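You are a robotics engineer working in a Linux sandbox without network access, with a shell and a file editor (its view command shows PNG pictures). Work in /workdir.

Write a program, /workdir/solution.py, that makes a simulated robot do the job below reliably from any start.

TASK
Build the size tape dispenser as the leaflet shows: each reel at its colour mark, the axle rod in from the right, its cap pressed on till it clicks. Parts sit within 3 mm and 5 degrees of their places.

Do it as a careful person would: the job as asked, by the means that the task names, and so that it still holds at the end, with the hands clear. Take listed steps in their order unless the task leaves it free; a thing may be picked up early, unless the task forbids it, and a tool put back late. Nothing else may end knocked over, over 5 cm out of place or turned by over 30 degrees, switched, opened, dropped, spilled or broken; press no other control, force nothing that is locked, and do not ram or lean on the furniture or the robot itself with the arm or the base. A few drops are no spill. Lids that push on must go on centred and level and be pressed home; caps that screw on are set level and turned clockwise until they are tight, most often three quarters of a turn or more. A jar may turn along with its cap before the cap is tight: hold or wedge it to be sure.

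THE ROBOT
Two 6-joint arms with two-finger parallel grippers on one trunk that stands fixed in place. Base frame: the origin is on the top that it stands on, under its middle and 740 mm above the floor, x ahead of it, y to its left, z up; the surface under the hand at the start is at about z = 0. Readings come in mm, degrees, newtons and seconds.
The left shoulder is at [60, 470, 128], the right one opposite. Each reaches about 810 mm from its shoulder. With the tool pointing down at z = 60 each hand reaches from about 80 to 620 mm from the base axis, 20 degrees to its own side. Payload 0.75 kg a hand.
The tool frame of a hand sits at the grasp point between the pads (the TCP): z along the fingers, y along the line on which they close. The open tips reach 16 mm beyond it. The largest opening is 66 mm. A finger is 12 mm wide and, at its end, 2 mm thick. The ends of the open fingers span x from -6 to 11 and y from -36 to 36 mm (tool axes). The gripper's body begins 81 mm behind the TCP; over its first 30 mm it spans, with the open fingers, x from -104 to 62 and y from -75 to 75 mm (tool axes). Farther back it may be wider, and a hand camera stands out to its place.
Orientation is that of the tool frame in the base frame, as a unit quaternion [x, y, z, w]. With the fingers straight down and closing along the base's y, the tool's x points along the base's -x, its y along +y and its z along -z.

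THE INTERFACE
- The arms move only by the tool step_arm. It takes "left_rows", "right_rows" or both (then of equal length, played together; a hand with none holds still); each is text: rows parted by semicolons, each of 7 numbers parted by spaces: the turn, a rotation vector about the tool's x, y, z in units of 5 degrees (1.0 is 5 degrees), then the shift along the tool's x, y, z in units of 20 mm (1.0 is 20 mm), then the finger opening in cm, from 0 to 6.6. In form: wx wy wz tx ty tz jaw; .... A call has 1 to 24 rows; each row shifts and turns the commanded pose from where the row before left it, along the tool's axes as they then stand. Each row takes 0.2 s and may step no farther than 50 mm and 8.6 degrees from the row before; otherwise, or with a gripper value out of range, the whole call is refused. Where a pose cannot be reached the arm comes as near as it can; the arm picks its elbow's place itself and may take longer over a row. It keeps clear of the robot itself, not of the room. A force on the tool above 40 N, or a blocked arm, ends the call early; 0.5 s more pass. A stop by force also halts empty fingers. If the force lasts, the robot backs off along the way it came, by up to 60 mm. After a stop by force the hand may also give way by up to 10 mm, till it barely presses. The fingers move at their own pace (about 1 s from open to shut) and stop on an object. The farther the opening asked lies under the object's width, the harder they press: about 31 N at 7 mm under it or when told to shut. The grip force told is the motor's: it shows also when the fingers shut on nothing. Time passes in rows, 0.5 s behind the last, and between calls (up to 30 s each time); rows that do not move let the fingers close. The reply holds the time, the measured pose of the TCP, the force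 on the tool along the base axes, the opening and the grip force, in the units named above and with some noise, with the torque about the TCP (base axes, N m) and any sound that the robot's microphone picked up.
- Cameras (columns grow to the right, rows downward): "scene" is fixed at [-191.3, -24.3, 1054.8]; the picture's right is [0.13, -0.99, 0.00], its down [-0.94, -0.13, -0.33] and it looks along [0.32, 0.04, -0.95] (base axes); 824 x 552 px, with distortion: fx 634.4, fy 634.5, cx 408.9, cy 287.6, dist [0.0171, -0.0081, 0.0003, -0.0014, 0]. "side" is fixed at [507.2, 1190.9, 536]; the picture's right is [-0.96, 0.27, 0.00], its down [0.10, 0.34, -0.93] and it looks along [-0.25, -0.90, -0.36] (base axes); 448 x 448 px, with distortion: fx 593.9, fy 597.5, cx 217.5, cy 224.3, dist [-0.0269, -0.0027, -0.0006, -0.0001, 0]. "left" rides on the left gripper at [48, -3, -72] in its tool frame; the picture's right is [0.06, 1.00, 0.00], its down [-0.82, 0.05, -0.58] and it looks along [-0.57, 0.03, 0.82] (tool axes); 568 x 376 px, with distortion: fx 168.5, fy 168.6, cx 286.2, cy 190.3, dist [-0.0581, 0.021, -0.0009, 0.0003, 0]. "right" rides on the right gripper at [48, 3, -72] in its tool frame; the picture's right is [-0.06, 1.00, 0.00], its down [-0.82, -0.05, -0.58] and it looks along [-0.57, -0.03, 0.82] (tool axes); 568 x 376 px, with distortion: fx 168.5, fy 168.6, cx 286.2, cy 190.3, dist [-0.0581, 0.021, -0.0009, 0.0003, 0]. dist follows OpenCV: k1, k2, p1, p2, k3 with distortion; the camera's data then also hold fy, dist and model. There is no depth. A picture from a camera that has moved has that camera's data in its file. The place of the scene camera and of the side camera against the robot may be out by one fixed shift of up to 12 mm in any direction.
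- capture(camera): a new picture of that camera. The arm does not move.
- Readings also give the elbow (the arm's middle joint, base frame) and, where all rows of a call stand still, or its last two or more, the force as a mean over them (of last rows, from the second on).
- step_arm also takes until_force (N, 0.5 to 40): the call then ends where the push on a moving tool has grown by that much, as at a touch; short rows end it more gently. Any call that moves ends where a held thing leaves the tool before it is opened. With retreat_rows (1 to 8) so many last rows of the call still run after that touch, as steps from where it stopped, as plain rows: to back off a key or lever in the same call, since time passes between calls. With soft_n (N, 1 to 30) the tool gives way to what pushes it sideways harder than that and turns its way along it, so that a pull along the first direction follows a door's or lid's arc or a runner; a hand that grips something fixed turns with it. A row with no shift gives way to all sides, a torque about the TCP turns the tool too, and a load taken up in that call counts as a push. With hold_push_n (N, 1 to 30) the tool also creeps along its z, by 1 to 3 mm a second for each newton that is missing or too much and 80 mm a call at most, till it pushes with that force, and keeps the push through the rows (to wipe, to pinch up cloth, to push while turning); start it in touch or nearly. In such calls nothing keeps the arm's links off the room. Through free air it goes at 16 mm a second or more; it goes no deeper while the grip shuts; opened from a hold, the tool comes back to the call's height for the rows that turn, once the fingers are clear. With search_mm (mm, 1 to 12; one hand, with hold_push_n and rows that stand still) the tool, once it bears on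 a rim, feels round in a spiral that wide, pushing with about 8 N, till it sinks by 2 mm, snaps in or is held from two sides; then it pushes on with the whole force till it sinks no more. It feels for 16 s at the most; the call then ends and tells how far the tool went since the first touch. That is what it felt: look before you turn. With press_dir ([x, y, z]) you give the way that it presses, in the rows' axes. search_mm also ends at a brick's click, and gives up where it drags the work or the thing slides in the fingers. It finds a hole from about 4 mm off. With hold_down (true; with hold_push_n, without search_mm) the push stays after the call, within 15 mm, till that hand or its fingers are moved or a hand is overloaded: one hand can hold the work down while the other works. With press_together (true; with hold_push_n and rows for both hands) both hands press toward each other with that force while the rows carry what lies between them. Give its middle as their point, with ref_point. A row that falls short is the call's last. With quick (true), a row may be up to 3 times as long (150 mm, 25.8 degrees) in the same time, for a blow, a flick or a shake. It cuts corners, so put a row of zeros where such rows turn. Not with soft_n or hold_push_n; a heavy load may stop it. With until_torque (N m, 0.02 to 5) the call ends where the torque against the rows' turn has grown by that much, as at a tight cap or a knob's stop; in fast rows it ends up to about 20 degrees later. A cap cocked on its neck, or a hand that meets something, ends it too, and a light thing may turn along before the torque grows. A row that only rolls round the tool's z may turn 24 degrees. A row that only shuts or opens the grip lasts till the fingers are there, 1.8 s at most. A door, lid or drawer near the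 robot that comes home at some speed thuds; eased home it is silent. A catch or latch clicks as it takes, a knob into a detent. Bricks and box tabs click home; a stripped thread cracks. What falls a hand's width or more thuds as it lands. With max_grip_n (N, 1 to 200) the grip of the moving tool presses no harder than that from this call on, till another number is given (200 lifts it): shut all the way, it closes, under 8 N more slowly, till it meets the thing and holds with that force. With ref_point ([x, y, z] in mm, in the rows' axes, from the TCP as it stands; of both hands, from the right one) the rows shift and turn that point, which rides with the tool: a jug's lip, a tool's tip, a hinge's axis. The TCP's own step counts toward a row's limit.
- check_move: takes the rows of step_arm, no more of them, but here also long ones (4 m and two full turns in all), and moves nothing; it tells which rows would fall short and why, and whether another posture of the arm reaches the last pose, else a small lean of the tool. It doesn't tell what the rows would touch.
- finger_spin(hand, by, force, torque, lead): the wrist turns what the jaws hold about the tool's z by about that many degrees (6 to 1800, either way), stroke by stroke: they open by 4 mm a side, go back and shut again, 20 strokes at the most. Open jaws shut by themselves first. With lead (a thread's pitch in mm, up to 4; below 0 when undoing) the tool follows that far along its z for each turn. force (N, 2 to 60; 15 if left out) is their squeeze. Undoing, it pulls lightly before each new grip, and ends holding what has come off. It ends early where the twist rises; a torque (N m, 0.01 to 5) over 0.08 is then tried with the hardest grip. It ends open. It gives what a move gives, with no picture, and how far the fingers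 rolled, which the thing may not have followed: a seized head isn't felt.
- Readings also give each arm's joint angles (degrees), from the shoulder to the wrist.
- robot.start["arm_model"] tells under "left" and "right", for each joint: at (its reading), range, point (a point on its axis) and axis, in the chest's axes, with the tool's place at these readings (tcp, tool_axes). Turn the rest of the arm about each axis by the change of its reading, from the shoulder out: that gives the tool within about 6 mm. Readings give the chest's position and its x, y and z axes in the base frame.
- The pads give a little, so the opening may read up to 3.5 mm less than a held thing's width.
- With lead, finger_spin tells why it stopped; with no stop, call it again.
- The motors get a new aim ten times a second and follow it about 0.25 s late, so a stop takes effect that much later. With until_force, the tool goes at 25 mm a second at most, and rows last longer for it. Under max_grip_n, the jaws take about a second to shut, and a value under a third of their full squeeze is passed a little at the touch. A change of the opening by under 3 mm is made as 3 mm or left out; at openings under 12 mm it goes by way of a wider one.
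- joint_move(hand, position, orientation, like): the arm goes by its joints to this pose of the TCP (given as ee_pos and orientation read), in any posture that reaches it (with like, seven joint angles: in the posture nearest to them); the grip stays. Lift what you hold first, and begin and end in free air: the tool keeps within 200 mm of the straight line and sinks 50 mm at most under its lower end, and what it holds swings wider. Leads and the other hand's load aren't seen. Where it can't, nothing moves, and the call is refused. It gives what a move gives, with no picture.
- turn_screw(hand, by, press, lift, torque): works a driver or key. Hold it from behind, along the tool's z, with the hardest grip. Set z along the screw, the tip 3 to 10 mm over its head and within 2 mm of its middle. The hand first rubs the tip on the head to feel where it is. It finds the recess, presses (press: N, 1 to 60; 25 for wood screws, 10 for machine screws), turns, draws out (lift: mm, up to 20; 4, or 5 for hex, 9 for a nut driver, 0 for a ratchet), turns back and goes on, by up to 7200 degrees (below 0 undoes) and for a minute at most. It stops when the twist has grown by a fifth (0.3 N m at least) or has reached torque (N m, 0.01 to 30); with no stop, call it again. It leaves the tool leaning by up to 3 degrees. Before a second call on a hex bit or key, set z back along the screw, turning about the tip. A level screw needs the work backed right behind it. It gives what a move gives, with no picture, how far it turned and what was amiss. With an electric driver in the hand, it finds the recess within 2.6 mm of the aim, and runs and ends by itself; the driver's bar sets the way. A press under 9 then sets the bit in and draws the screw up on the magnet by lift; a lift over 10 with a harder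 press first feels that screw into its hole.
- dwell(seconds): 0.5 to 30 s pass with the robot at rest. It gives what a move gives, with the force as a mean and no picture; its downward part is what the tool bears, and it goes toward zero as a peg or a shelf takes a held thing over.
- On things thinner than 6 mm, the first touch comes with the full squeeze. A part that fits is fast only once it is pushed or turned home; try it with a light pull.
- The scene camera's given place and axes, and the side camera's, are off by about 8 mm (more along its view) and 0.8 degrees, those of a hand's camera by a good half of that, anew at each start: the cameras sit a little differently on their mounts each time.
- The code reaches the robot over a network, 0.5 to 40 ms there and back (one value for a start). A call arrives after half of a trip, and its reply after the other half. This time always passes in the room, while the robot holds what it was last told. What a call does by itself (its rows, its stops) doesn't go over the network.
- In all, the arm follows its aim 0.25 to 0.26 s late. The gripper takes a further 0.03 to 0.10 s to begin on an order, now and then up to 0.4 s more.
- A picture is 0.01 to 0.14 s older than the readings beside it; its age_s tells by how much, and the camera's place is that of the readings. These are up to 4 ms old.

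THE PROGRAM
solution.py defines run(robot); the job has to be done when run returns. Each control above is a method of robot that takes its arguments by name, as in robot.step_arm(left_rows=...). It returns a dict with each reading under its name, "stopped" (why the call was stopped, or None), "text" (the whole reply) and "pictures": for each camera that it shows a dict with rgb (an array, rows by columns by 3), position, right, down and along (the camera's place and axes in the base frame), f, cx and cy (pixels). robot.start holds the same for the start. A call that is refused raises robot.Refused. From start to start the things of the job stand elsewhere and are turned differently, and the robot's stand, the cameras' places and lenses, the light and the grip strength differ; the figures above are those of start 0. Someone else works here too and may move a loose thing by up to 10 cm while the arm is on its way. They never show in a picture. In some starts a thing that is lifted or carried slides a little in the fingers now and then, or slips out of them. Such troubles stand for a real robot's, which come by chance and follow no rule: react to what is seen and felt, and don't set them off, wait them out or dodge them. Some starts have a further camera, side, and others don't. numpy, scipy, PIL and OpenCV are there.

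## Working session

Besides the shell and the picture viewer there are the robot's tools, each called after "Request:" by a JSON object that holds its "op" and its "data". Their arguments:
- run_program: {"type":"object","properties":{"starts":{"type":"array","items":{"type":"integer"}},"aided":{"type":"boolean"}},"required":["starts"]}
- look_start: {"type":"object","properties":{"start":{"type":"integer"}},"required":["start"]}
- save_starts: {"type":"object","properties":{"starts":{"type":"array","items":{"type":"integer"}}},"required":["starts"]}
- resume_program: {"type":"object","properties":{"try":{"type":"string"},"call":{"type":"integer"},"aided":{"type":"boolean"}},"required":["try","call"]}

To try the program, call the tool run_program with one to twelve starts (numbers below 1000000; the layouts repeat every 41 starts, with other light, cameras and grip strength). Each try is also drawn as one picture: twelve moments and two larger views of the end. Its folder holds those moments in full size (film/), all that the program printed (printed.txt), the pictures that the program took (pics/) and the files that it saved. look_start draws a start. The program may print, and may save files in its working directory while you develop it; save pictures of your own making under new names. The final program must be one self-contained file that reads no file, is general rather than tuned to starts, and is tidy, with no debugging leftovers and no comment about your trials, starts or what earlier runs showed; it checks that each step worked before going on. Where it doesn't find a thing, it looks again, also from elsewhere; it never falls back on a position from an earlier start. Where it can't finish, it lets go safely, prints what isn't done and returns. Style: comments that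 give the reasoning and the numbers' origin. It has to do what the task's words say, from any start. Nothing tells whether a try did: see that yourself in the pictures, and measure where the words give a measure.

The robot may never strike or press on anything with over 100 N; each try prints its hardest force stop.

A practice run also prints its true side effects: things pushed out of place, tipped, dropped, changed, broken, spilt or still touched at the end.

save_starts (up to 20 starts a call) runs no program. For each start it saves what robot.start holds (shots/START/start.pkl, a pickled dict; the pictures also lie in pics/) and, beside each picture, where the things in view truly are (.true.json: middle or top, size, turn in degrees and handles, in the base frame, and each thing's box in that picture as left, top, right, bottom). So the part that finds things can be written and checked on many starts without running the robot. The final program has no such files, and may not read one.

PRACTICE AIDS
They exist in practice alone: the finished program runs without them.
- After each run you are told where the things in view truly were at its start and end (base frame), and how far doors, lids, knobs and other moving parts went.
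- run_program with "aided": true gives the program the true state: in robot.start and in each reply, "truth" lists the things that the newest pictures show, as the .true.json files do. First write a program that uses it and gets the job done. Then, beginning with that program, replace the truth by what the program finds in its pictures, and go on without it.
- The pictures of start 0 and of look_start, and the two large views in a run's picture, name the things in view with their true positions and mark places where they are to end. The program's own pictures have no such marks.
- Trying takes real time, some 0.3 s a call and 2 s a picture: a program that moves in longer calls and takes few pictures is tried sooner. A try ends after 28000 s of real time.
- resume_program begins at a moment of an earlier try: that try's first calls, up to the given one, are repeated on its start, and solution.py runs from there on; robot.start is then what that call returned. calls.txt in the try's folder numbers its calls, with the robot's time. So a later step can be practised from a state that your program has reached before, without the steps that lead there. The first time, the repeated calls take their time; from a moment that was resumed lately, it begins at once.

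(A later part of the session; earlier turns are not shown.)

```bash
cd /workdir; cat src/50* src/60*
```

```text
# ---------------------------------------------------------------------------
# One arm. Its readings are off by a fixed angle in each joint and a fixed shift,
# which calibrate() finds; all poses given to it or taken from it are true ones.
# ---------------------------------------------------------------------------

class Trouble(Exception):
    """A step did not go as planned."""


# N m per radian, from presses on the table.
STIFFNESS = np.array([80, 280, 250, 50, 45, 15.0])


class Arm:
    def __init__(self, robot, side):
        self.robot, self.side = robot, side
        self.sign = 1 if side == 'left' else -1
        self.shoulder = np.array([60.0, 470.0 * self.sign, 128.0])
        self.errors, self.drag = np.zeros(9), np.ones(6)
        self.mount = step_pose(MOUNTS[side])
        self.heard, self.least_gap = [], 0.0
        self.read(robot.start)
        self.aim, self.bent, self.jaw = self.q.copy(), np.zeros(6), OPEN
        # Out of the other arm's way and out of the scene camera's view.
        self.rest = shift(290, 490 * self.sign, 210) @ DOWN

    def read(self, reply):
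        """Takes the joint angles from a reply, refined by the TCP's pose, which has more digits."""
        def get(name):
            return np.array(reply[self.side + '_' + name], float)

        # The third of the seven angles is no joint; the left arm counts its turns the other way.
        q = get('joint angles')[[0, 1, 3, 4, 5, 6]] * [-self.sign, 1, 1, -self.sign, 1, -self.sign]
        T = forward(self.shoulder, q)
        tilt = Rotation.from_quat(get('orientation')) * Rotation.from_matrix(T[:3, :3]).inv()
        off = np.r_[get('ee_pos') - T[:3, 3], np.degrees(tilt.as_rotvec())]
        J, trust = jacobian(self.shoulder, q), np.array([1, 1, 1, 2, 2, 2.0])
        self.q = q + np.linalg.solve((J.T * trust) @ J + 4 * np.eye(6), (J.T * trust) @ off)
        self.gap, self.force = float(get('finger_gap')), get('ft_force')
        self.reply = reply
        if reply.get('heard'):
            self.heard.append(str(reply['heard']))

    def pose_at(self, q, errors=None):
        errors = self.errors if errors is None else errors
        return forward(self.shoulder + errors[6:], q + errors[:6])

    @property
    def T(self):
        return self.pose_at(self.q)

    def joints_for(self, T, near=None):
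        return backward(self.shoulder + self.errors[6:], T, near) - self.errors[:6]

    def room(self, T):
        """How easily the arm takes this pose, roughly in degrees to spare; below 0 it cannot.

        An elbow under 32 degrees is nearly straight and cannot be placed finely, and a
        wrist bent by under 12 degrees has to whirl its forearm about for small turns.
        """
        q = self.joints_for(T)
        return min((q - JOINT_LOW).min() - 6, (JOINT_HIGH - q).min() - 6, q[2] - 32, q[4] - 12)

    def friction(self):
        """How far each joint rests short of its aim, in degrees, as slow sweeps show it.
        At the shoulder and the elbow it grows with the arm's overhang."""
        overhang = np.clip(self.q[1], -10, 50) + 10
        return self.drag * [0.25, 0.26 + 0.012 * overhang, 0.32 + 0.003 * overhang, 0.08, 0.08, 0.2]

    def rows(self, aims):
        """The rows that take the commanded pose through these joint angles."""
        poses = [forward(self.shoulder, q) for q in [self.aim] + list(aims)]
        steps = [pose_step(inv(A) @ B) for A, B in zip(poses, poses[1:])]
        return ';'.join(' '.join('%.5f' % v for v in np.r_[s[3:] / 5, s[:3] / 20, self.jaw / 10]) for s in steps)

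    def send(self, aims, **options):
        for i in range(0, len(aims), 24):
            part = aims[i:i + 24]
            self.read(self.robot.step_arm(**{self.side + '_rows': self.rows(part)}, **options))
            self.aim = part[-1]
            if self.reply['stopped']:
                self.aim, self.bent = self.q.copy(), np.zeros(6)
                raise Trouble('the %s arm was stopped: %s' % (self.side, self.reply['stopped']))
            if self.gap < self.least_gap:
                raise Trouble('the %s hand has lost its load' % self.side)

    def bend(self, force, point):
        """How far to aim each joint past its angle for a point (tool axes) to push with this force.
        Aiming the tool straight into what it touches would make it slide off sideways."""
        J = jacobian(self.shoulder, self.q)
        lever = self.T[:3, :3] @ np.asarray(point, float)
        torques = np.degrees((J[:3].T + np.cross(np.radians(J[3:].T), lever)) @ force) / 1000
        return np.degrees(torques / STIFFNESS)

    def aims(self, path, bend):
        """The aims for a path of joint angles: each lies past its angle by the friction, in the
        way that the joint moves, and by a bend that grows or fades along the path."""
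        friction, before = self.friction(), self.q + self.bent
        lead, aims = np.clip(self.aim - before, -friction, friction), []
        for q in path + np.linspace(self.bent, bend, len(path) + 1)[1:]:
            lead, before = np.clip(lead + 5 * (q - before), -friction, friction), q
            aims.append(q + lead)
        self.bent = bend
        return aims

    def follow(self, path, touching=False, **options):
        friction, start = self.friction(), self.q
        first, aims = np.clip(self.aim - self.bent - start, -friction, friction), self.aims(path, np.zeros(6))
        self.send(self.thinned(aims), **options)
        if not touching:
            lead = aims[-1] - path[-1]
            # The robot does not tell its aim, so in free air it is reckoned anew from where the
            # joints came to rest. One that turned about and fell short has more friction than thought.
            turned = (first * lead < -0.8 * friction ** 2) & (np.abs(path[-1] - start) > 1)
            short = np.clip((path[-1] - self.q) / (2 * lead + 1e-9), -0.6, 0.6)
            self.drag[:3] = np.clip(self.drag * (1 + 0.2 * short * turned), 0.6, 2.0)[:3]
            self.aim = self.q + lead
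            if norm((self.pose_at(path[-1]) - self.T)[:3, 3]) > 20:
                raise Trouble('the %s arm did not get where it was sent' % self.side)

    def thinned(self, aims):
        """The same way with more steps wherever one is longer than a row may be."""
        result = []
        for a, b in zip([self.aim] + aims, aims):
            step = pose_step(inv(forward(self.shoulder, a)) @ forward(self.shoulder, b))
            n = int(max(norm(step[:3]) / 42, norm(step[3:]) / 7.6)) + 1
            result += list(np.linspace(a, b, n + 1)[1:])
        return result

    def line(self, T, pace=30.0, about=(0, 0, 0), **options):
        """Straight to T, at pace mm a row at most; the point about (tool axes) goes straight."""
        start, end, path = self.T @ shift(*about), T @ shift(*about), [self.q]
        step = pose_step(inv(start) @ end)
        n = int(max(norm(step[:3]), 4.3 * norm(step[3:])) / pace) + 1
        for i in range(n):
            P = between(start, end, (i + 1) / n) @ inv(shift(*about))
            path.append(self.joints_for(P, path[-1]))
            if norm((self.pose_at(path[-1]) - P)[:3, 3]) > 1 or path[-1][2] < 18:
                raise Trouble('the %s arm cannot reach %s' % (self.side, P[:3, 3].round()))
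        self.follow(path[1:], **options)

    def pressing(self, T, force, point, rows):
        """The aims for going to T, a short way off, while a push builds up."""
        return self.aims(np.linspace(self.q, self.joints_for(T, self.q), rows + 1)[1:], self.bend(force, point))

    def press(self, T, force, point):
        self.send(self.pressing(T, force, point, 3))

    def miss(self, T, points, way):
        """How far the points (tool axes) lie from where T puts them; along way it counts less."""
        off = apply(self.T, points) - apply(T, points)
        return norm(off - 0.6 * np.outer(off @ way, way), axis=1).max()

    def settle(self, T, tolerance=0.8, points=((0, 0, 0),), way=UP, tries=8):
        """Corrects till the miss is within tolerance. Each move scatters by nearly a
        millimetre, so the tolerance is eased a little with every try."""
        for attempt in range(tries):
            if self.miss(T, points, way) < tolerance * (1 + 0.1 * attempt) \
                    and norm(pose_step(inv(self.T) @ T)[3:]) < 1.2:
                break
            self.line(T)
        return self.miss(T, points, way)

    def way(self, start, T, floor, points=((0, 0, 0),)):
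        """Joint angles from start to the pose T, lifted where one of the points (tool axes)
        would sag below floor: on such a way the hand tilts, and a long load dips."""
        def lowest(P):
            return apply(P, points)[:, 2].min()

        end = self.joints_for(T)
        poses = [self.pose_at(q) for q in np.linspace(start, end, 13)]
        steps = np.array([pose_step(inv(A) @ B) for A, B in zip(poses, poses[1:])])
        n = int(12 * max(norm(steps[:, :3], axis=1).max() / 36, norm(steps[:, 3:], axis=1).max() / 7)) + 2
        floor, path = min(floor, lowest(T), lowest(poses[0])), []
        for share in np.linspace(0, 1, n + 1)[1:]:
            q = start + (end - start) * (share - 0.06 * np.sin(2 * np.pi * share))
            P = self.pose_at(q)
            path.append(self.joints_for(shift(z=floor - lowest(P)) @ P, q) if lowest(P) < floor else q)
        return path

    def swing(self, T, floor):
        self.follow(self.way(self.q, T, floor))

    def raised(self, T, height):
        """T lifted to height, and drawn toward the shoulder if it is out of reach there."""
        return self.within_reach(shift(z=max(height - T[2, 3], 0)) @ T)

    def within_reach(self, T):
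        for _ in range(60):
            if self.joints_for(T)[2] > 26:
                break
            T = shift(*4 * unit((self.shoulder - T[:3, 3])[:2])) @ T
        return T

    def grip(self, jaw):
        self.jaw, self.least_gap = float(np.clip(jaw, 0, OPEN)), 0.0
        self.send([self.aim])

    def picture(self):
        self.read(self.robot.dwell(seconds=0.5))
        pic = Picture(self.robot.capture(camera=self.side)['pictures'][self.side])
        pic.q, pic.gap = self.q, self.gap
        return self.place(pic)

    def place(self, pic):
        """Puts a picture of this hand's camera where the arm was when it was taken."""
        pic.tool = self.pose_at(pic.q)
        pic.pivot, pic.T = pic.tool.copy(), pic.tool @ self.mount
        pic.blind = finger_mask(pic, self.mount)
        return pic

    def view_of(self, point, facing, distance):
        """The pose that shows point from distance, in the part of the picture clear of the fingers."""
        sight = self.mount[:3, 3] + distance * unit([-0.25, 0, 0.97])
        return self.within_reach(pose(np.asarray(point) - facing[:3, :3] @ sight, facing[:3, :3]))


# ---------------------------------------------------------------------------
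# Calibration: both hands look at the base from several sides.
# ---------------------------------------------------------------------------

# For the left hand: turn about the upright, pitch, sideways lean, distance and opening.
CALIBRATION_VIEWS = ((0, 0, -10, 210, OPEN), (0, 15, -25, 150, 40), (30, -20, 0, 160, OPEN),
                     (-45, 0, 0, 140, 52), (-90, -30, 0, 150, OPEN), (-120, 10, 0, 150, 40),
                     (-80, 20, 0, 140, OPEN), (0, -15, -20, 140, OPEN))


def solve_errors(arms, views, base):
    """The arms' errors and the base's pose that explain the views best, and the worst miss in mm."""
    usual = np.tile([1.5, 0.6, 0.6, 3.0, 1.2, 2.0, 3.0, 3.0, 3.0], 2)

    def misses(x):
        return [pose_step(inv(level_pose(*x[18:]) @ camera @ inv(arm.mount))
                          @ arm.pose_at(q, x[9 * arms.index(arm):][:9])) for arm, q, camera, _ in views]

    def residuals(x):
        return np.concatenate([trust @ miss for (_, _, _, trust), miss in zip(views, misses(x))] + [x[:18] / usual])

    x = np.r_[arms[0].errors, arms[1].errors, base[0, 3], base[1, 3], yaw_of(base)]
    x = least_squares(residuals, x, loss='soft_l1', f_scale=2.0).x
    arms[0].errors, arms[1].errors = x[:9], x[9:18]
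    return level_pose(*x[18:]), norm(np.array(misses(x))[:, :3], axis=1).max()


def calibrate(arms, base):
    """Finds the cameras' mounts and the arms' errors. Gives the base's pose and its marks' colours."""
    views, marks, failures = [], [], 0
    for arm in arms:
        pictures = []
        for yaw, pitch, lean, distance, jaw in CALIBRATION_VIEWS:
            facing = turn('x', lean * arm.sign) @ turn('z', yaw * arm.sign) @ turn('y', pitch) @ DOWN
            T = arm.view_of(apply(base, (0, 20 * arm.sign, 20)), facing, distance)
            arm.jaw = jaw
            # 112 mm clears the dividers in their holder even while the arm is still uncertain.
            arm.swing(arm.raised(T, 112 if abs(T[1, 3] - base[1, 3]) > 75 else 85), 112)
            pic = arm.picture()
            pictures.append(pic)
            if len(pictures) in (1, 3, len(CALIBRATION_VIEWS)):
                for old in pictures:
                    old.blind[:] = False
                arm.mount = find_mount(pictures, step_pose(MOUNTS[arm.side]))
                arm.place(pic)
            known = sum(view[0] is arm for view in views)
            doubt = np.array([6, 6, 6, 3, 3, 3.0]) / (1 + min(known, 2))
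            body = Body(BASE, base)
            if known == 0:
                for _, seen in spot(pic, BASE, base, 21, 130, range(-20, 21, 4), 3.0, 1):
                    pic.move(base @ inv(seen))
            pic.sigma = doubt
            search(pic, [body])
            fit([pic], [body], (4, 3, 2, 1.5))
            trace('calib', pic, [body])
            if body.seen > 150 and body.match > 0.55:
                noise = pic.covariance + np.diag([0.3, 0.3, 0.3, 0.12, 0.12, 0.12]) ** 2
                views.append((arm, pic.q, inv(base) @ pic.T, np.linalg.cholesky(inv(noise)).T))
                marks.append(pic)
                pic.move(inv(base))
                base, worst = solve_errors(arms, views, base)
                failures += 2 * (worst > 4)
            else:
                failures += 1
            if failures > 2:
                raise Trouble('the views of the base do not agree, as if it had been moved')
        arm.swing(arm.rest, 150)
        note('calibrated', arm.side, len(views), worst, arm.errors, arm.mount[:3, 3], base[:2, 3], yaw_of(base))
    return base, read_marks(marks)
```

```bash
cd /workdir; cat src/70*
```

```text
# ---------------------------------------------------------------------------
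# The bench: where the parts are, how to see them and how to move among them
# ---------------------------------------------------------------------------

class Part:
    """A thing on the bench. It lies loose, or rides on another part or in a hand."""

    def __init__(self, name, shape, T=np.eye(4), on=None, width=0.0):
        self.name, self.shape, self.on, self.local, self.width = name, shape, on, T, width
        self.lost, self.tumbled, self.missed_at = False, False, []
        # Its due pose in the base's axes, and whether it was last seen there or at least near there.
        self.place, self.seated, self.near = None, False, False

    @property
    def T(self):
        return self.local if self.on is None else self.on.T @ self.local

    @property
    def flat(self):
        """Whether its y is upright: a reel or the cap on end, a divider on its face."""
        return abs(self.T[2, 1]) > 0.7

    @property
    def loose(self):
        """How far it may be off where it lies loose. A reel may lean on the board's edge.
        The cap would topple off it, and is too small to show its tilt."""
        return (4, 4, 4, 0, 0, 0 if self.flat else 7) if self.shape is CAP else (4, 4, 4, 7, 0, 7)

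    def put(self, T, on=None):
        self.on, self.local, self.lost = on, T if on is None else inv(on.T) @ T, False

    def lose(self, tumbled=True):
        """Its place is no longer known, nor, if it may have tumbled, which way up it lies."""
        self.put(self.T)
        self.lost, self.tumbled = True, self.tumbled or tumbled


# How far a pose may be off before a look (mm and degrees, along and about its own axes).
ON_TABLE = (3, 3, 1.5, 0.5, 0.5, 2)
IN_HAND = (0.4, 3, 3, 5, 0, 1)
IN_BAY = (0.5, 1, 0.5, 0.5, 0, 0.5)
IN_NOTCHES = (0.4, 3, 0.4, 0.2, 0, 0.2)
PLAY = {DIVIDER: (0.7, 0.3, 0.3, 1.5, 0.2, 0.3), ROD: IN_NOTCHES, ROLLER: IN_NOTCHES}
# The mast's foot and pole, and an arm's pedestal.
MAST = Shape().round(48, (0, 700), 'black', spacing=None)
PEDESTAL = Shape().round(112, (0, 25), 'black', spacing=None).round(75, (0, 170), 'black', spacing=None)
OVERHEAD = 102          # clears the dividers in the base (85 mm), with room for the arm's sag
# The middles of the patches in which the hands' cameras search the table.
PATCHES = [(x, y) for x in (130, 340, 550) for y in (-330, -110, 110, 330)]


def best_of(options):
    """Of (cost, ...) entries the cheapest."""
    return min(options, key=lambda option: option[0])


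def unfound(bodies, part, but=None):
    """The share of edges in view that a fit has not found, of a part and of what sits in it."""
    own = [body for other, body in bodies.items() if part in (other, other.on) and other is not but]
    return 1 - sum(body.match * body.seen for body in own) / (sum(body.seen for body in own) + 10)


class Bench:
    def __init__(self, robot):
        self.robot = robot
        self.left, self.right = self.arms = [Arm(robot, 'left'), Arm(robot, 'right')]
        # Nothing has been seen yet; these places only say on which side the search begins.
        self.base = Part('base', BASE, shift(300, 0))
        self.holder, self.board = Part('holder', HOLDER, shift(300, 290)), Part('board', BOARD, shift(320, -300))
        self.reels = {c: Part(c + ' reel', REELS[c], self.board.T @ LYING, width=55) for c in COLOURS}
        self.cap = Part('cap', CAP, self.board.T @ LYING, width=22)
        self.dividers = [Part('divider', DIVIDER, shift(0, y, 45), self.holder, 6) for y in SLOTS]
        self.rod = Part('rod', ROD, shift(-43, RESTS[0], 26) @ turn('z', -90), self.board, 8)
        self.rollers = [Part('roller', ROLLER, shift(0, y, 26) @ turn('z', -90), self.board, 8) for y in RESTS[:0:-1]]
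        self.parts = [self.base, self.holder, self.board, *self.dividers, *self.reels.values(),
                      self.rod, self.cap, *self.rollers]
        for part in self.parts:
            part.lost = part.on is None
        self.leaflet = Part('leaflet', LEAFLET)
        self.fixtures = [self.leaflet, Part('mast', MAST, LYING)]
        self.fixtures += [Part('pedestal', PEDESTAL, shift(*arm.shoulder[:2]) @ LYING) for arm in self.arms]
        self.scene_error, self.colours = np.eye(4), None

    def load(self, arm):
        return next((part for part in self.parts if part.on is arm), None)

    def other(self, arm):
        return self.arms[arm is self.left]

    def obstacles(self, but=()):
        return [part for part in self.parts + self.fixtures if not part.lost and part not in but]

    def resting(self, part, T):
        """T moved up or down till the part rests on the table or, if only with its edge, on the board."""
        points = apply(T, part.shape.points)
        on_board = BOARD.distance(apply(inv(self.board.T), points * [1, 1, 0] + [0, 0, 4]), 10) < 1
        return shift(z=(8 * on_board - points[:, 2]).max()) @ T

    # ----- finding -----

    def scene(self):
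        pic = Picture(self.robot.capture(camera='scene')['pictures']['scene'])
        pic.move(self.scene_error)
        return pic

    def outlines(self, part, x, y):
        """What to look for about (x, y): shape, pose, the height of most of it and its turns."""
        T = level_pose(x, y, yaw_of(part.T))
        if part is self.board:
            return [(BOARD, T, 8, range(-24, 25, 3))]
        if part in (self.base, self.holder):
            riders, whole = [other for other in self.parts if other.on is part], Shape()
            whole.join(part.shape, np.zeros(3))
            for rider in riders:
                whole.join(rider.shape, rider.local[:3, 3])
            return [(whole, T, 45 if riders else 21, range(-44, 45, 4))]
        if part.shape in (ROD, ROLLER):
            lies = [(T, range(0, 360 if part is self.rod else 180, 3))]
        elif part.shape is DIVIDER:
            lies = [(T @ LYING, range(0, 360, 6))]
        else:
            lies = [(T @ LYING, (0,)), (T, range(0, 180, 15))]
            if part is self.cap:    # its two ends differ
                lies += [(T @ inv(LYING), (0,)), (T, range(180, 360, 15))]
            lies = [(P, yaws) for P, yaws in lies if part.tumbled or abs(P[2, 1] - part.T[2, 1]) < 0.7]
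        lies = [(self.resting(part, P), yaws) for P, yaws in lies]
        return [(part.shape, P, 1.5 * P[2, 3], yaws) for P, yaws in lies]

    def behind_leaflet(self, eye, point):
        T = inv(self.leaflet.T)
        return LEAFLET.cast(apply(T, eye), unit(point - eye)[None] @ T[:3, :3].T)[0][0] < norm(point - eye)

    def spot(self, pic, part, about, radius, cell):
        """Looks for a part: its colours suggest places, and its edges decide among them. Not to be
        taken for it: the leaflet's drawings, its twin, and what lies beyond the table's back edge."""
        twins = [other.T[:2, 3] for other in self.obstacles([part]) if other.shape is part.shape]
        hints = [] if part.lost else [(0.2, part.T)]
        for shape, T, level, yaws in self.outlines(part, *about):
            hints += [(score, self.resting(part, P) if part.width else P)
                      for score, P in spot(pic, shape, T, level, radius, yaws, cell, 5)
                      if P[0, 3] < 660 and not self.behind_leaflet(pic.T[:3, 3], P[:3, 3])
                      and all(norm(P[:2, 3] - twin) > 12 for twin in twins)]
        found = []
        for score, P in hints:
            missing, bodies = self.trial(pic, part, P, True)
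            P = bodies[part].T
            # A place that a closer look has ruled out before counts less.
            merit = score + 1 - missing - 0.1 * sum(norm(P[:2, 3] - old) < 20 for old in part.missed_at)
            found.append((-merit, P if part.width else flattened(P)))
            note('  hint', part.name, round(score, 2), round(1 - missing, 2), P[:3, 3].round(), round(yaw_of(P)), abs(P[2, 1]) > 0.7)
        merit, P = best_of(found + [(-0.85, None)])
        note('spot', part.name, -merit, None if P is None else (P[:3, 3].round(), round(yaw_of(P)), abs(P[2, 1]) > 0.7))
        if P is not None:
            part.put(P)
        return P is not None

    def seek(self, part, scene):
        """Looks for a lost part in the scene picture, then with the hands' cameras:
        where it was last, and from there on patch by patch."""
        last, cell = part.T[:2, 3], 2.5 if part.width else 3.5
        if self.spot(scene, part, last, 260, cell) or self.spot(scene, part, (320, 0), 540, cell):
            part.put(self.resting(part, part.T) if part.width else part.T)
            return
        for x, y in sorted([last] + PATCHES, key=lambda patch: norm(patch - last)):
            arm, point = self.arms[int(y < 0)], np.array([x, y, 10.0])
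            views = [arm.view_of(point, turn('z', yaw) @ turn('y', pitch) @ DOWN, 270)
                     for pitch in (0, -25) for yaw in (0, 45, -45, 90, -90)]
            cost, T = best_of([(self.effort(arm, [T], OPEN, load=self.load(arm)), T) for T in views
                               if not self.behind_leaflet((T @ arm.mount)[:3, 3], point)] + [(np.inf, None)])
            if cost < np.inf:
                self.use(arm)
                self.travel(arm, T)
                if self.spot(arm.picture(), part, (x, y), 170, cell):
                    return

    def set_up(self):
        """Finds the base, calibrates the arms at it and reads its colour marks."""
        for arm in self.arms:
            arm.jaw, arm.errors = OPEN, np.zeros(9)
            arm.line(arm.raised(arm.T, 150))
            arm.swing(arm.rest, 150)
        self.base.lost, scene = True, self.scene()
        self.leaflet.put(find_leaflet(scene))
        self.seek(self.base, scene)
        if self.base.lost:
            raise Trouble('the base is nowhere to be seen')
        before = self.base.T
        base, colours = calibrate(self.arms, before)
        note('marks', colours)
        if self.spot(self.scene(), self.base, before[:2, 3], 130, 3.5):
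            # Had it been moved between one arm's views and the other's, that would pass for an arm's error.
            if norm(pose_step(inv(before) @ self.base.T) * [1, 1, 1, 2, 2, 2]) > 3:
                raise Trouble('the base was moved while the arms were calibrated')
            # The hands now know its place better than the scene camera, whose own is corrected by it.
            self.scene_error = shift(*(base - self.base.T)[:2, 3])
            self.leaflet.put(self.scene_error @ self.leaflet.T)
        self.base.put(base)
        self.colours = colours
        if colours != list(COLOURS):
            self.base.shape = make_base(colours)

    def survey(self):
        """Parks the arms and finds what is lost."""
        if self.colours is None:
            self.set_up()
        for arm in self.arms:
            self.park(arm)
        scene = self.scene()
        for part in self.parts:
            if part.lost:
                self.seek(part, scene)

    # ----- measuring -----

    def measure(self, pic, doubts, far=False):
        """Fits the parts named in doubts, with what sits in them; the others only hide things.
        With far, the first of them may lie too far off for the fit and is searched for first."""
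        bodies = {}
        for part in self.parts:
            rides = part.on in doubts
            if part in doubts or rides or not part.lost and norm(part.T[:2, 3] - pic.T[:2, 3]) < 260:
                sigma = doubts.get(part, PLAY.get(part.shape, IN_BAY) if rides else (0,) * 6)
                looks = {self.base: THREADED_ROD, self.right: HELD_ROD} if part is self.rod else {}
                bodies[part] = Body(looks.get(part.on, part.shape), part.T, sigma, bodies.get(part.on), part in doubts or rides)
        if far:
            main = bodies[next(iter(doubts))]
            search(pic, [main] + [body for body in bodies.values() if body is not main])
        fit([pic], list(bodies.values()), (7, 5, 3, 2, 1.5))
        trace('+'.join(part.name for part in doubts), pic, list(bodies.values()))
        return bodies

    def accept(self, pic, part, body, doubt):
        """Takes a part's fitted pose if the picture bears it out. After a poor fit it is sought more
        widely, in the ways that nothing holds it: it may have slid in the fingers, or sit askew."""
        if body.match < 0.55 and max(doubt) >= 1:
            other = self.measure(pic, {part: [2.5 * d if d >= 1 else d for d in doubt]}, far=True)[part]
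            if other.match > max(0.6, body.match + 0.15) and other.seen > 0.6 * body.seen:
                note('wider', part.name, pose_step(inv(body.T) @ other.T))
                body = other
        note('fit', part.name, round(body.match, 2), pose_step(inv(part.T) @ body.T))
        if body.match > 0.4:
            part.put(body.T, part.on)
        return body.match > 0.4

    def trial(self, pic, part, T, far, also=()):
        """Fits a part and what sits in it from the pose T on, and also other parts if named.
        Gives the share of its edges in view that are not found, and the fit."""
        kept, part.local = part.local, T
        doubt = np.multiply(part.loose, 1.5) if part.width else np.multiply(ON_TABLE, 2.5 if far else 1)
        bodies = self.measure(pic, {part: doubt, **dict(also)}, far)
        part.local = kept
        return unfound(bodies, part), bodies

    def see(self, arm, carrier, part=None, doubt=None):
        """A close look at the base, the holder or the board. Tells whether the part, which sits
        in it or is held over it, could be measured as well."""
        pic, T, also = arm.picture(), flattened(carrier.T), [(part, doubt)] if part else []
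        # A true fit finds about three edges in four. One that is a whole bay off still finds
        # up to three in five, so a fit as poor as that must not be clearly beaten to either side.
        missing, bodies = self.trial(pic, carrier, T, False, also)
        if missing > 0.38:
            missing, bodies = best_of([(missing, bodies), self.trial(pic, carrier, T, True, also)])
        if unfound(bodies, carrier, part) > 0.52 or missing > 0.38 and any(
                self.trial(pic, carrier, T @ shift(y=y), True, also)[0] < missing - 0.1 for y in (-42, 42)):
            carrier.lost = True
            raise Trouble('the %s is not where it was' % carrier.name)
        carrier.put(bodies[carrier].T)
        return part is not None and self.accept(pic, part, bodies[part], doubt)

    def look_at(self, pic, part, doubt):
        return self.accept(pic, part, self.measure(pic, {part: doubt})[part], doubt)

    def sight(self, arm, part):
        """A close look at a loose part, which may have been moved by up to 100 mm."""
        pic = arm.picture()
        if self.spot(pic, part, part.T[:2, 3], 125, 2):
            bodies = self.measure(pic, {part: part.loose, self.board: ON_TABLE})
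            board = bodies[self.board]
            if board.match > 0.55 and board.match * board.seen > 60:
                self.board.put(flattened(board.T))
            if self.accept(pic, part, bodies[part], part.loose):
                return
        part.lose(tumbled=bool(part.missed_at))
        part.missed_at.append(part.T[:2, 3])
        raise Trouble('the %s is not where it was' % part.name)

    # ----- moving -----

    def gaps(self, arm, T, gap, ignore=(), load=None):
        """The room (mm) that a hand at T has to spare from the table and from each obstacle.
        The fingers' ends may come within 2.5 mm; the rest, whose place is less sure, within 7."""
        points = hand_points(gap)
        margins = np.where(points[:, 2] > -25, 2.5, 7.0)
        if load is not None:
            points = np.r_[points, apply(load.local, load.shape.points[::5])]
            margins = np.r_[margins, np.zeros(len(points) - len(margins))]
        points = apply(T, points)
        return np.array([(points[:, 2] - margins).min()] + [
            (part.shape.distance(apply(inv(part.T), points), 30) - margins).min()
            for part in self.obstacles(ignore) if part.on is not arm])

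    def strain(self, arm, T):
        """0 for a pose that the arm takes easily, more near its limits, infinite beyond them."""
        room = min(arm.room(T), arm.room(shift(z=30) @ T) + 6)
        return np.inf if room < 0 else max(1 - room / 20, 0) ** 2

    def effort(self, arm, poses, gap, ignore=(), load=None):
        """The cost of taking these poses one after another: strain, twist of the wrist and crowding."""
        cost = sum(self.strain(arm, T) for T in poses)
        if cost == np.inf:
            return cost
        q = np.array([arm.joints_for(T) for T in poses])
        gaps = np.concatenate([self.gaps(arm, T, gap, ignore, load) for T in poses])
        if np.abs(np.diff(q, axis=0)).max(initial=0) > 80 or gaps.min() < 0:
            return np.inf
        return cost + 0.15 * norm(q[0, [3, 5]] / 120) ** 2 + (np.maximum(1 - gaps / 16, 0) ** 2).sum()

    def travel(self, arm, T):
        """To T over the top of everything: up, across and down. A short way is taken straight."""
        step = pose_step(inv(arm.T) @ T)
        if norm(step[:3]) < 25 and norm(step[3:]) < 12:
            return arm.line(T)
        points, load = hand_points(arm.gap), self.load(arm)
        if load is not None:
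            points = np.r_[points, apply(load.local, load.shape.points[::5])]
        height = OVERHEAD - min((points @ P[2, :3]).min() for P in (arm.T, T))
        if arm.T[2, 3] < height - 8:
            arm.line(arm.raised(arm.T, height))
        above = arm.raised(T, height)
        # The leaflet and the mast are too tall to pass over; the way may have to lead between them.
        halfway, ways = pose(axes=between(arm.T, above, 0.5)[:3, :3]), []
        vias = [shift(x, y * arm.sign, height + 30) @ facing
                for facing in (halfway, DOWN) for x, y in ((290, 290), (220, 200), (330, 420))]
        for stops in [[]] + [[via] for via in vias if arm.room(via) > 0]:
            path = [arm.q]
            for stop in stops + [above]:
                path += arm.way(path[-1], stop, OVERHEAD, points)
            spare = [self.gaps(arm, arm.pose_at(q), arm.gap, load=load).min() for q in path]
            ways.append((-min(spare), path[1:]))
            if min(spare) > min(spare[0] - 2, spare[-1] - 2, 3):
                break
        if len(ways) > 1: note('detour', [round(-w[0]) for w in ways])  #dev
        arm.follow(best_of(ways)[1])
        if T[2, 3] < height:
            arm.line(T)

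    def park(self, arm):
        if norm((arm.T - arm.rest)[:3, 3]) > 30:
            self.travel(arm, arm.rest)

    def use(self, arm):
        """Gets the other arm out of this one's way."""
        self.park(self.other(arm))

    def approach(self, arm, T):
        """Up to a pose where the hand should meet nothing; 20 N is more than the joints' friction shows."""
        arm.line(between(arm.T, T, min(1, 6 / max(norm((T - arm.T)[:3, 3]), 1))))
        arm.line(T, 12, until_force=20)

    def lift(self, arm, height, pace=10):
        arm.line(arm.within_reach(shift(z=height) @ arm.T), pace)

    # ----- picking up and setting down -----

    def take(self, arm, part, T):
        """Brings the open fingers down to T, closes them and checks that they hold the part."""
        self.approach(arm, shift(z=3) @ T)
        arm.settle(T, 0.9)
        arm.grip(0)
        note('took', part.name, arm.gap)
        if not part.width - 5 < arm.gap < part.width + 3:
            arm.grip(max(arm.gap, part.width) + 14)
            raise Trouble('the %s was not between the fingers' % part.name)
        # The pads have centred the part and squared it. A round part's x is now counted
        # along the closing line, so that its z points toward the hand.
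        local, k = inv(arm.T) @ part.T, 1
        if part.shape is not DIVIDER:
            across = np.cross(local[:3, 1], (0, 1, 0))
            local, k = spun(local, across * -np.sign(across[2] + 1e-9)), 0
        squaring = step_pose(np.r_[0, 0, 0, np.degrees(np.cross(local[:3, k], (0, np.sign(local[1, k]), 0)))])
        part.on, part.local = arm, pose(local[:3, 3] * [1, 0, 1], (squaring @ local)[:3, :3])
        arm.least_gap, part.tumbled, part.missed_at = part.width / 2, False, []

    def choose(self, arm, part, grasps, at=None):
        """Of the grasps (cost, tool pose in the part's axes) the best, with its whole cost."""
        if at is None:
            # Where the arm reads high, the part and the table under it both seem to lie low.
            at = max(part.T, self.resting(part, part.T), key=lambda T: T[2, 3])
        best = np.inf, None
        for cost, G in grasps:
            if cost < best[0]:
                best = best_of([best, (cost + self.effort(arm, [at @ G], min(part.width + 22, OPEN), [part]), G)])
        return best

    def fetch(self, arm, part, grasps):
        """Looks at a loose part from above the best grasp, picks it up and measures how it is held."""
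        self.use(arm)
        G = None
        for _ in range(5):
            if G is None or self.choose(arm, part, [(0, G)])[1] is None:
                G = self.choose(arm, part, grasps)[1]
            if G is None:
                raise Trouble('there is no room to grasp the %s' % part.name)
            arm.jaw, before = OPEN, part.T @ G
            self.travel(arm, arm.within_reach(shift(z=50) @ before))
            self.sight(arm, part)
            # The look may have given the part's own axes another turn; the grasp stays as it was in the room.
            G = best_of((norm(pose_step(inv(before) @ part.T @ G) * [1, 1, 1, 50, 50, 50]), G) for _, G in grasps)[1]
            if norm((part.T @ G - before)[:3, 3]) < 15 and self.choose(arm, part, [(0, G)])[1] is not None:
                break
        else:
            raise Trouble('the %s does not stay in view' % part.name)
        arm.jaw = min(part.width + 22, OPEN)
        arm.line(arm.within_reach(shift(z=42) @ part.T @ G))
        self.take(arm, part, part.T @ G)
        self.lift(arm, 35)
        self.look_at(arm.picture(), part, IN_HAND)

    def lower(self, arm, part, P):
        """Lowers the held part till it rests at P, then takes the push off it."""
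        T = P @ inv(part.local)
        self.approach(arm, shift(z=7) @ T)
        arm.settle(shift(z=4) @ T, 1.0, [part.local[:3, 3]])
        arm.line(shift(z=-2) @ T, 3, touching=True)
        note('lowered', pose_step(inv(P) @ part.T), arm.force)
        arm.line(arm.T, touching=True)

    def set_down(self, arm, part, near, then=lambda P: 0.0):
        """Sets the held part on the bare table, with its axis level or on its far end, and opens
        the fingers. then(P) is the cost of what is to be done with it there."""
        postures = [np.eye(4)] + [turn('x', -90 * np.sign(part.local[2, 1]))] * (part.width > 20)
        facings = [turn('z', yaw) @ T for T in postures for yaw in range(0, 360, 30)]
        # The grid keeps between the mast and the leaflet and inside the arms' pedestals.
        grid = np.array([(x, y, 10.0) for x in range(110, 421, 25) for y in range(-450, 451, 25)])
        for other in self.obstacles([part]):
            grid = grid[other.shape.distance(apply(inv(other.T), grid), 60) > 48]
        places = []
        # Where the fingers would reach below the part, it has to be let go from a little height.
        for height, (x, y, _) in product((0, 5, 10), sorted(grid, key=lambda p: norm(p[:2] - near))):
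            for P in (self.resting(part, shift(x, y) @ facing) for facing in facings):
                # The 4 mm keep a grasp that was possible on the table from being ruled out by the table.
                cost = self.effort(arm, [shift(z=height + 4) @ P @ inv(part.local)], OPEN, load=part)
                cost += then(P) if cost < np.inf else 0
                if cost < np.inf:
                    places.append((cost + height + norm(np.subtract((x, y), near)) / 400, P, height))
            if len(places) > 36:
                break
        if not places:
            raise Trouble('there is no free place for the %s' % part.name)
        _, P, height = best_of(places)
        self.use(arm)
        self.travel(arm, arm.within_reach(shift(z=30) @ P @ inv(part.local)))
        self.look_at(arm.picture(), part, IN_HAND)
        self.lower(arm, part, shift(z=height) @ P)
        arm.grip(part.width + 22)
        part.put(pose(np.r_[part.T[:2, 3], P[2, 3]], P[:3, :3]))
```

```bash
cd /workdir; sed -n 1,300p src/80*
```

```text
# ---------------------------------------------------------------------------
# The leaflet's steps
# ---------------------------------------------------------------------------

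def end_grasps(tilts, past, preferred=0):
    """For a round part that stands on end: from all sides, tilted from its axis. With a tilt
    below 0 the camera is on the low side. The fingertips reach this far past its middle."""
    return [(((tilt - preferred) / 60) ** 2, inv(LYING) @ turn('z', yaw) @ turn('y', tilt) @ DOWN @ shift(-3, 0, past - 16))
            for tilt in tilts for yaw in range(10, 360, 20)]


def side_grasp(y, side, tilt, past, x=3.0):
    """For a round part that lies level: from above, y along it, the camera toward -side * y."""
    return shift(y=y) @ turn('z', 90 * side) @ turn('y', tilt) @ DOWN @ shift(-x, 0, past - 16)


def slant_of(part):
    """The tilt of the hand that holds a round part, counted as in end_grasps."""
    x, _, z = part.local[:3, 1] * -np.sign(part.local[2, 1])
    return np.degrees(np.arctan2(x, -z))


# A round thing is held safely only if the fingertips reach well past its widest part.
REEL_GRASP = side_grasp(0, 1, 0, 10, 0.5)
# The fingers widen upward; reaching farther than this past a reel's axis, they would not fit its bay.
REACH_IN_BAY = 4
SLANT = -46                 # a hand so tilted from a part's axis clears the table with it upright and level
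FINGERTIPS = (-3, 0, 16)    # the corner that leads when the shut fingers push
FULL = TIP - KNOB           # how deep the rod goes in
STARTED = 124               # and how deep the hand can take it before it has to let go
BESIDE_REEL = 18            # the opening with which a finger passes between a roller and a reel
IN_SLOT = (2, 1, 2.5, 1.5, 2, 0.5)
ON_RIBS = (1.5, 3, 1.5, 2, 0, 2)
LAID_IN = (0.4, 3, 1.2, 1, 0, 0.3)
BAR_IN_HAND = (0.3, 0.9, 2, 1.5, 0, 0.5)


class Assembly(Bench):
    def goal(self, part, x=0.0, y=0.0, z=0.0):
        """The pose of the hand that holds a part this far from its place."""
        return self.base.T @ shift(x, y, z) @ part.place @ inv(part.local)

    def offset(self, part):
        """How far a part is from its place: mm along and degrees about the base's axes."""
        T = inv(self.base.T @ part.place) @ part.T
        if part.shape is not DIVIDER:
            T = spun(T @ turn('z', 180 * (T[1, 1] < 0)), UP)
        return pose_step(T)

    def grasp(self, arm, part, G, opening, doubt, aside=0.0):
        """Takes hold of a part that sits in the holder, on the board or in the base."""
        self.use(arm)
        arm.jaw = opening
        self.travel(arm, arm.within_reach(shift(z=38) @ part.T @ shift(y=aside) @ G))
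        seen = self.see(arm, part.on, part, doubt)
        arm.line(arm.within_reach(shift(z=38) @ part.T @ G))
        try:
            self.take(arm, part, part.T @ G)
        except Trouble:
            if not seen:
                part.lose()
            raise

    def draw(self, arm):
        """Lifts a part out of its slot or its notches, slowly while they still guide it."""
        start = arm.T
        arm.line(shift(z=8) @ start, 3, touching=True)
        arm.line(arm.within_reach(shift(z=22) @ start), 6)

    def let_go(self, arm, part, opening, place):
        arm.line(arm.T, touching=True)      # takes the push off
        arm.grip(opening)
        part.put(self.base.T @ place, self.base)

    def slide(self, arm, part):
        """Moves the held part along the base to its place."""
        arm.line(shift(*-self.offset(part)[1] * self.base.T[:3, 1]) @ arm.T, 1.5, touching=True)

    def centre(self, arm, part, opening):
        """Lets go of a reel or a roller in the middle of its play."""
        for _ in range(2):
            if abs(self.offset(part)[1]) > 0.7:
                self.slide(arm, part)
        note('centred', self.offset(part))
        self.let_go(arm, part, opening, shift(y=self.offset(part)[1]) @ part.place)
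        self.lift(arm, 40)

    def press_down(self, arm, goal, height, point):
        """Presses the held part into a slot or a row of notches, 3 mm at a time and harder where it
        sticks. Tells whether it is down: one that is wedged in the mouth stays over 5 mm up."""
        force = 2.0
        for _ in range(9):
            before = height()
            arm.press(goal(max(before - 3, 0)), -force * UP, point)
            note('  pressed', force, height())
            if height() < 0.5 or height() > before - 0.8 and (height() < 3.5 or force > 5):
                break
            force += 1.3 * (height() > before - 0.8)
        return height() < 3.5

    def align(self, arm, part, place, points, doubt):
        """Brings the points of the held part to within 2.5 mm of where place() puts them, by sight."""
        for _ in range(4):
            self.see(arm, self.base, part, doubt)
            T, points_in_hand = place() @ inv(part.local), apply(part.local, points)
            if arm.miss(T, points_in_hand, UP) < 2.5:
                break
            arm.settle(T, 1.5, points_in_hand)
        return points_in_hand

    # ----- dividers -----

    def divider_grasp(self, arm, places):
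        """How to hold a divider so that the arm reaches it at all these places, with the cost.

        The hand leans toward the robot, in the divider's plane: the arm reaches
        farther so, and the camera sees the near edge down to the slot.
        """
        grasps = [(((lean - 18) / 35) ** 2, shift(z=29) @ turn('y', -lean) @ DOWN @ shift(x=-2))
                  for lean in (0, 9, 18, 27, 36)]
        return best_of((cost + sum(self.strain(arm, T @ G) for T in places), G) for cost, G in grasps)

    def slot(self, y, height=0.0):
        return self.base.T @ shift(AXLE_X, y, AXLE_Z + height)

    def view_from_aside(self, arm, part):
        """A hand sees its own divider only edge on, so the other one looks at its face to tell
        how it sits in the fingers. Both measure against the base, which rules out the arms' errors."""
        other, base, before = self.other(arm), self.base.T, part.T
        # At 140 mm the hands stay 35 mm apart, and the divider shows between the open fingers.
        views = [pose(before[:3, 3], base[:3, :3]) @ shift(z=z) @ turn('z', yaw) @ side_grasp(140 * other.sign, arm.sign, tilt, 16)
                 for z, tilt in ((45, -38), (60, -25)) for yaw in (0, 20, -20)]
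        cost, T = best_of((self.effort(other, [T], OPEN) + i / 8, T) for i, T in enumerate(views))
        if cost == np.inf:
            return self.look_at(arm.picture(), part, (2, 0.3, 1.5, 0.4, 1.5, 0.4))
        other.jaw = OPEN
        self.travel(other, T)
        if self.see(other, self.base, part, (3, 0.9, 4, 0.4, 3, 0.4)):
            change = pose_step(inv(before) @ base @ inv(self.base.T) @ part.T)
            note('aside', change, pose_step(inv(base) @ self.base.T))
            part.put(before @ step_pose(change * [1, 0, 1, 0, 1, 0]), arm)
        self.base.put(base)

    def insert_divider(self, arm, part, y):
        """Lowers the held divider into a slot, whose mouth lies 10.5 mm above its floor."""
        def goal(height):
            return self.slot(y, height) @ shift(x, aside) @ inv(part.local)

        def where():
            return apply(inv(self.slot(y)), part.T[:3, 3])

        x, aside, corners = -0.3, 0, [(-50, 0, -40), (50, 0, -40)]
        self.use(arm)
        self.travel(arm, arm.within_reach(goal(30)))
        # The slot's chamfers take it from 1.3 mm off, which the arm misses now and then.
        for aside in (0, 0, 1, -1, 0, 1.8, -1.8):
            self.align(arm, part, lambda: self.slot(y, 28), corners, (0, 0.3, 0, 0.4, 0, 0.4))
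            self.view_from_aside(arm, part)
            feet = apply(part.local, corners)
            arm.line(goal(19))
            arm.settle(goal(15), 0.9, feet)
            arm.line(goal(9.5), 3, touching=True)
            note('miss', pose_step(inv(self.slot(y)) @ part.T))
            if self.press_down(arm, goal, lambda: where()[2], feet.mean(0)):
                break
            # A corner that has caught on the rim tips the divider away from that end of the slot.
            drift = where()[0] - x
            x += 0.8 * np.sign(drift) * (abs(drift) > 2)
            note('stuck', pose_step(inv(self.slot(y)) @ part.T))
            arm.line(goal(28), 10)
        else:
            raise Trouble('the divider does not enter its slot')
        note('down', pose_step(inv(self.slot(y)) @ part.T), arm.force)
        self.let_go(arm, part, 24, shift(AXLE_X, y, AXLE_Z))
        self.lift(arm, 38, 12)

    def seat_divider(self, part):
        """The dividers lie on the left. Those for slots at the end of the left arm's reach
        are stood in a nearer slot, and the right arm takes them on from there."""
        if self.rod.on is self.base:
            raise Trouble('a divider sits askew on the rod')
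        y = part.place[1, 3]
        taken = [other.place[1, 3] for other in self.dividers if other.on is self.base and other is not part]
        free = [s for s in SLOTS if s not in taken]

        def onward(arm, s):
            """The cost of handing the divider on from the slot at s."""
            return 0 if s == y else 0.5 + self.divider_grasp(self.other(arm), [self.slot(s), self.slot(y)])[0]

        for _ in range(2):
            if part.on not in self.arms:
                plans = [(*self.divider_grasp(arm, [part.T, self.slot(s)]), arm, s) for arm in self.arms for s in free]
                cost, G, arm = best_of((cost + onward(arm, s), G, arm) for cost, G, arm, s in plans)
                if cost == np.inf:
                    raise Trouble('no arm reaches both the divider and its slot')
                # Seen edge on, a divider does not show how high or askew it sits.
                self.grasp(arm, part, G, 26, IN_SLOT, 40 * arm.sign)
                self.draw(arm)
            arm = part.on
            stop = min(free, key=lambda s: onward(arm, s) + min(self.strain(arm, self.slot(s) @ inv(part.local)),
                                                                5 - arm.room(self.slot(s) @ inv(part.local)) / 99))
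            self.insert_divider(arm, part, stop)
            if stop == y:
                break

    # ----- reels -----

    def fetch_slanted(self, arm, part):
        """Takes a reel or the cap with the hand slanted from its axis, so that it can hold it both on
        end and level. If there is no room for that, the part is first carried to a free place."""
        def regrasp(P):
            # A reel is the same from both ends. On its side, a part may roll away.
            standing = abs(P[2, 1]) > 0.7
            P = pose(P[:3, 3]) @ LYING if standing and part is not self.cap else P
            return self.choose(arm, part, slanted, P)[0] + (0 if standing else 2)

        height = part.shape.points[:, 1].max()
        slanted = end_grasps([SLANT], height - 7, SLANT)
        anyhow = end_grasps([0, -15, 15, -30, 30, SLANT] if part.T[2, 1] > 0.7 else [SLANT, -90, -180 - SLANT], height - 6.5)
        if part.on is None and self.choose(arm, part, slanted)[0] > 2.0:
            self.fetch(min(self.arms, key=lambda a: self.choose(a, part, anyhow)[0]), part, anyhow)
        if part.on is not None and (part.on is not arm or abs(slant_of(part) - SLANT) > 10):
            helper = part.on
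            self.set_down(helper, part, (190, 260 * arm.sign) if arm is helper else (170, 70), regrasp)
            if part.flat:
                part.put(pose(part.T[:3, 3]) @ LYING)
            self.lift(helper, 40, 12)
        if part.on is None:
            self.fetch(arm, part, slanted)

    def stand_reel(self, arm, part):
        """Stands the held reel on its rim and, with the open fingers keeping it from
        rolling off, swings the hand upright about it and takes it again."""
        G = REEL_GRASP
        self.set_down(arm, part, (200, 230 * arm.sign), lambda P: self.effort(arm, [P @ inv(part.local), P @ G], OPEN))
        arm.line(shift(z=2) @ part.T @ G, 14, about=inv(G)[:3, 3])
        if not self.look_at(arm.picture(), part, (4, 2, 1.5, 1, 0, 3)):
            part.lose()
            raise Trouble('the %s did not stand' % part.name)
        self.take(arm, part, part.T @ G)
        self.lift(arm, 25)

    def upright_hold(self, arm, part):
        """The best way to hold a reel in its bay: the cost, and the reel's pose there. The fingers
        pass before and behind the reel; the hand may lean a little toward the robot for more reach."""
        poses = [self.base.T @ part.place @ turn('y', -lean) @ turn('z', yaw) for lean in (0, 8, 16) for yaw in (0, 180)]
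        return best_of((self.effort(arm, [shift(z=30) @ P @ REEL_GRASP], OPEN, self.parts) + (1 - P[2, 2]) * 15, P)
                       for P in poses)

    def seat_reel(self, part):
        arm = min(self.arms, key=lambda a: self.upright_hold(a, part)[0] + 0.3 * (a is self.left))
        if part.on is self.base:
            if any(roller.on is self.base for roller in self.rollers):
                raise Trouble('the %s is off its mark, under the rollers' % part.name)
            part.put(pose(part.T[:3, 3], self.upright_hold(arm, part)[1][:3, :3]), self.base)
            self.grasp(arm, part, side_grasp(0, 1, 0, REACH_IN_BAY - 1, 0.5), OPEN, ON_RIBS)
            return self.centre(arm, part, OPEN)
        if part.on is None and not part.flat:
            grasps = [(0, turn('z', yaw) @ REEL_GRASP) for yaw in (0, 180)]
            cost, taker = best_of((self.upright_hold(a, part)[0] + self.choose(a, part, grasps)[0], a) for a in self.arms)
            if cost < np.inf:
                self.fetch(taker, part, grasps)
        if part.on is None or abs(slant_of(part)) < 70:
            self.fetch_slanted(arm, part)
        arm = part.on
        # A reel is the same from both ends, so its y may be counted either way.
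        part.local = part.local @ turn('z', 180 * (part.local[0, 1] * inv(REEL_GRASP)[0, 1] < 0))
        if abs(slant_of(part)) < 70:
            self.stand_reel(arm, part)

        def place(height):
            return shift(z=height) @ self.upright_hold(arm, part)[1]

        # At 70 mm the reel is just above the dividers; at 25 it hangs between them, still clear of the ribs.
        self.use(arm)
        self.travel(arm, arm.within_reach(place(72) @ inv(part.local)))
        self.see(arm, self.base, part, IN_HAND)
        arm.settle(arm.within_reach(place(68) @ inv(part.local)), 1.5, [part.local[:3, 3]])
        self.approach(arm, place(25) @ inv(part.local))
        self.see(arm, self.base, part, IN_HAND)
        # Where the fingers would not fit the bay any deeper, the reel slips the last few millimetres between them.
        self.lower(arm, part, place(max(16 - part.local[2, 3] - REACH_IN_BAY + 1, -1)))
        self.centre(arm, part, OPEN)

    # ----- the rod and its cap -----

    def depth_of_rod(self):
        """How far the rod's tip is past the right divider's outer face."""
        return self.offset(self.rod)[1] + FULL

    def watch(self):
        """The left hand looks down on the base, to tell if it gives way to the rod."""
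        self.left.jaw = OPEN
        self.travel(self.left, self.base.T @ shift(AXLE_X, FACE + 45, 85) @ side_grasp(0, 1, 25, 0))
        self.see(self.left, self.base)

    def sight_hole(self, arm, part):
        """Between its fingers the hand sees the rod's tip, which tells how the rod is tilted, and
```

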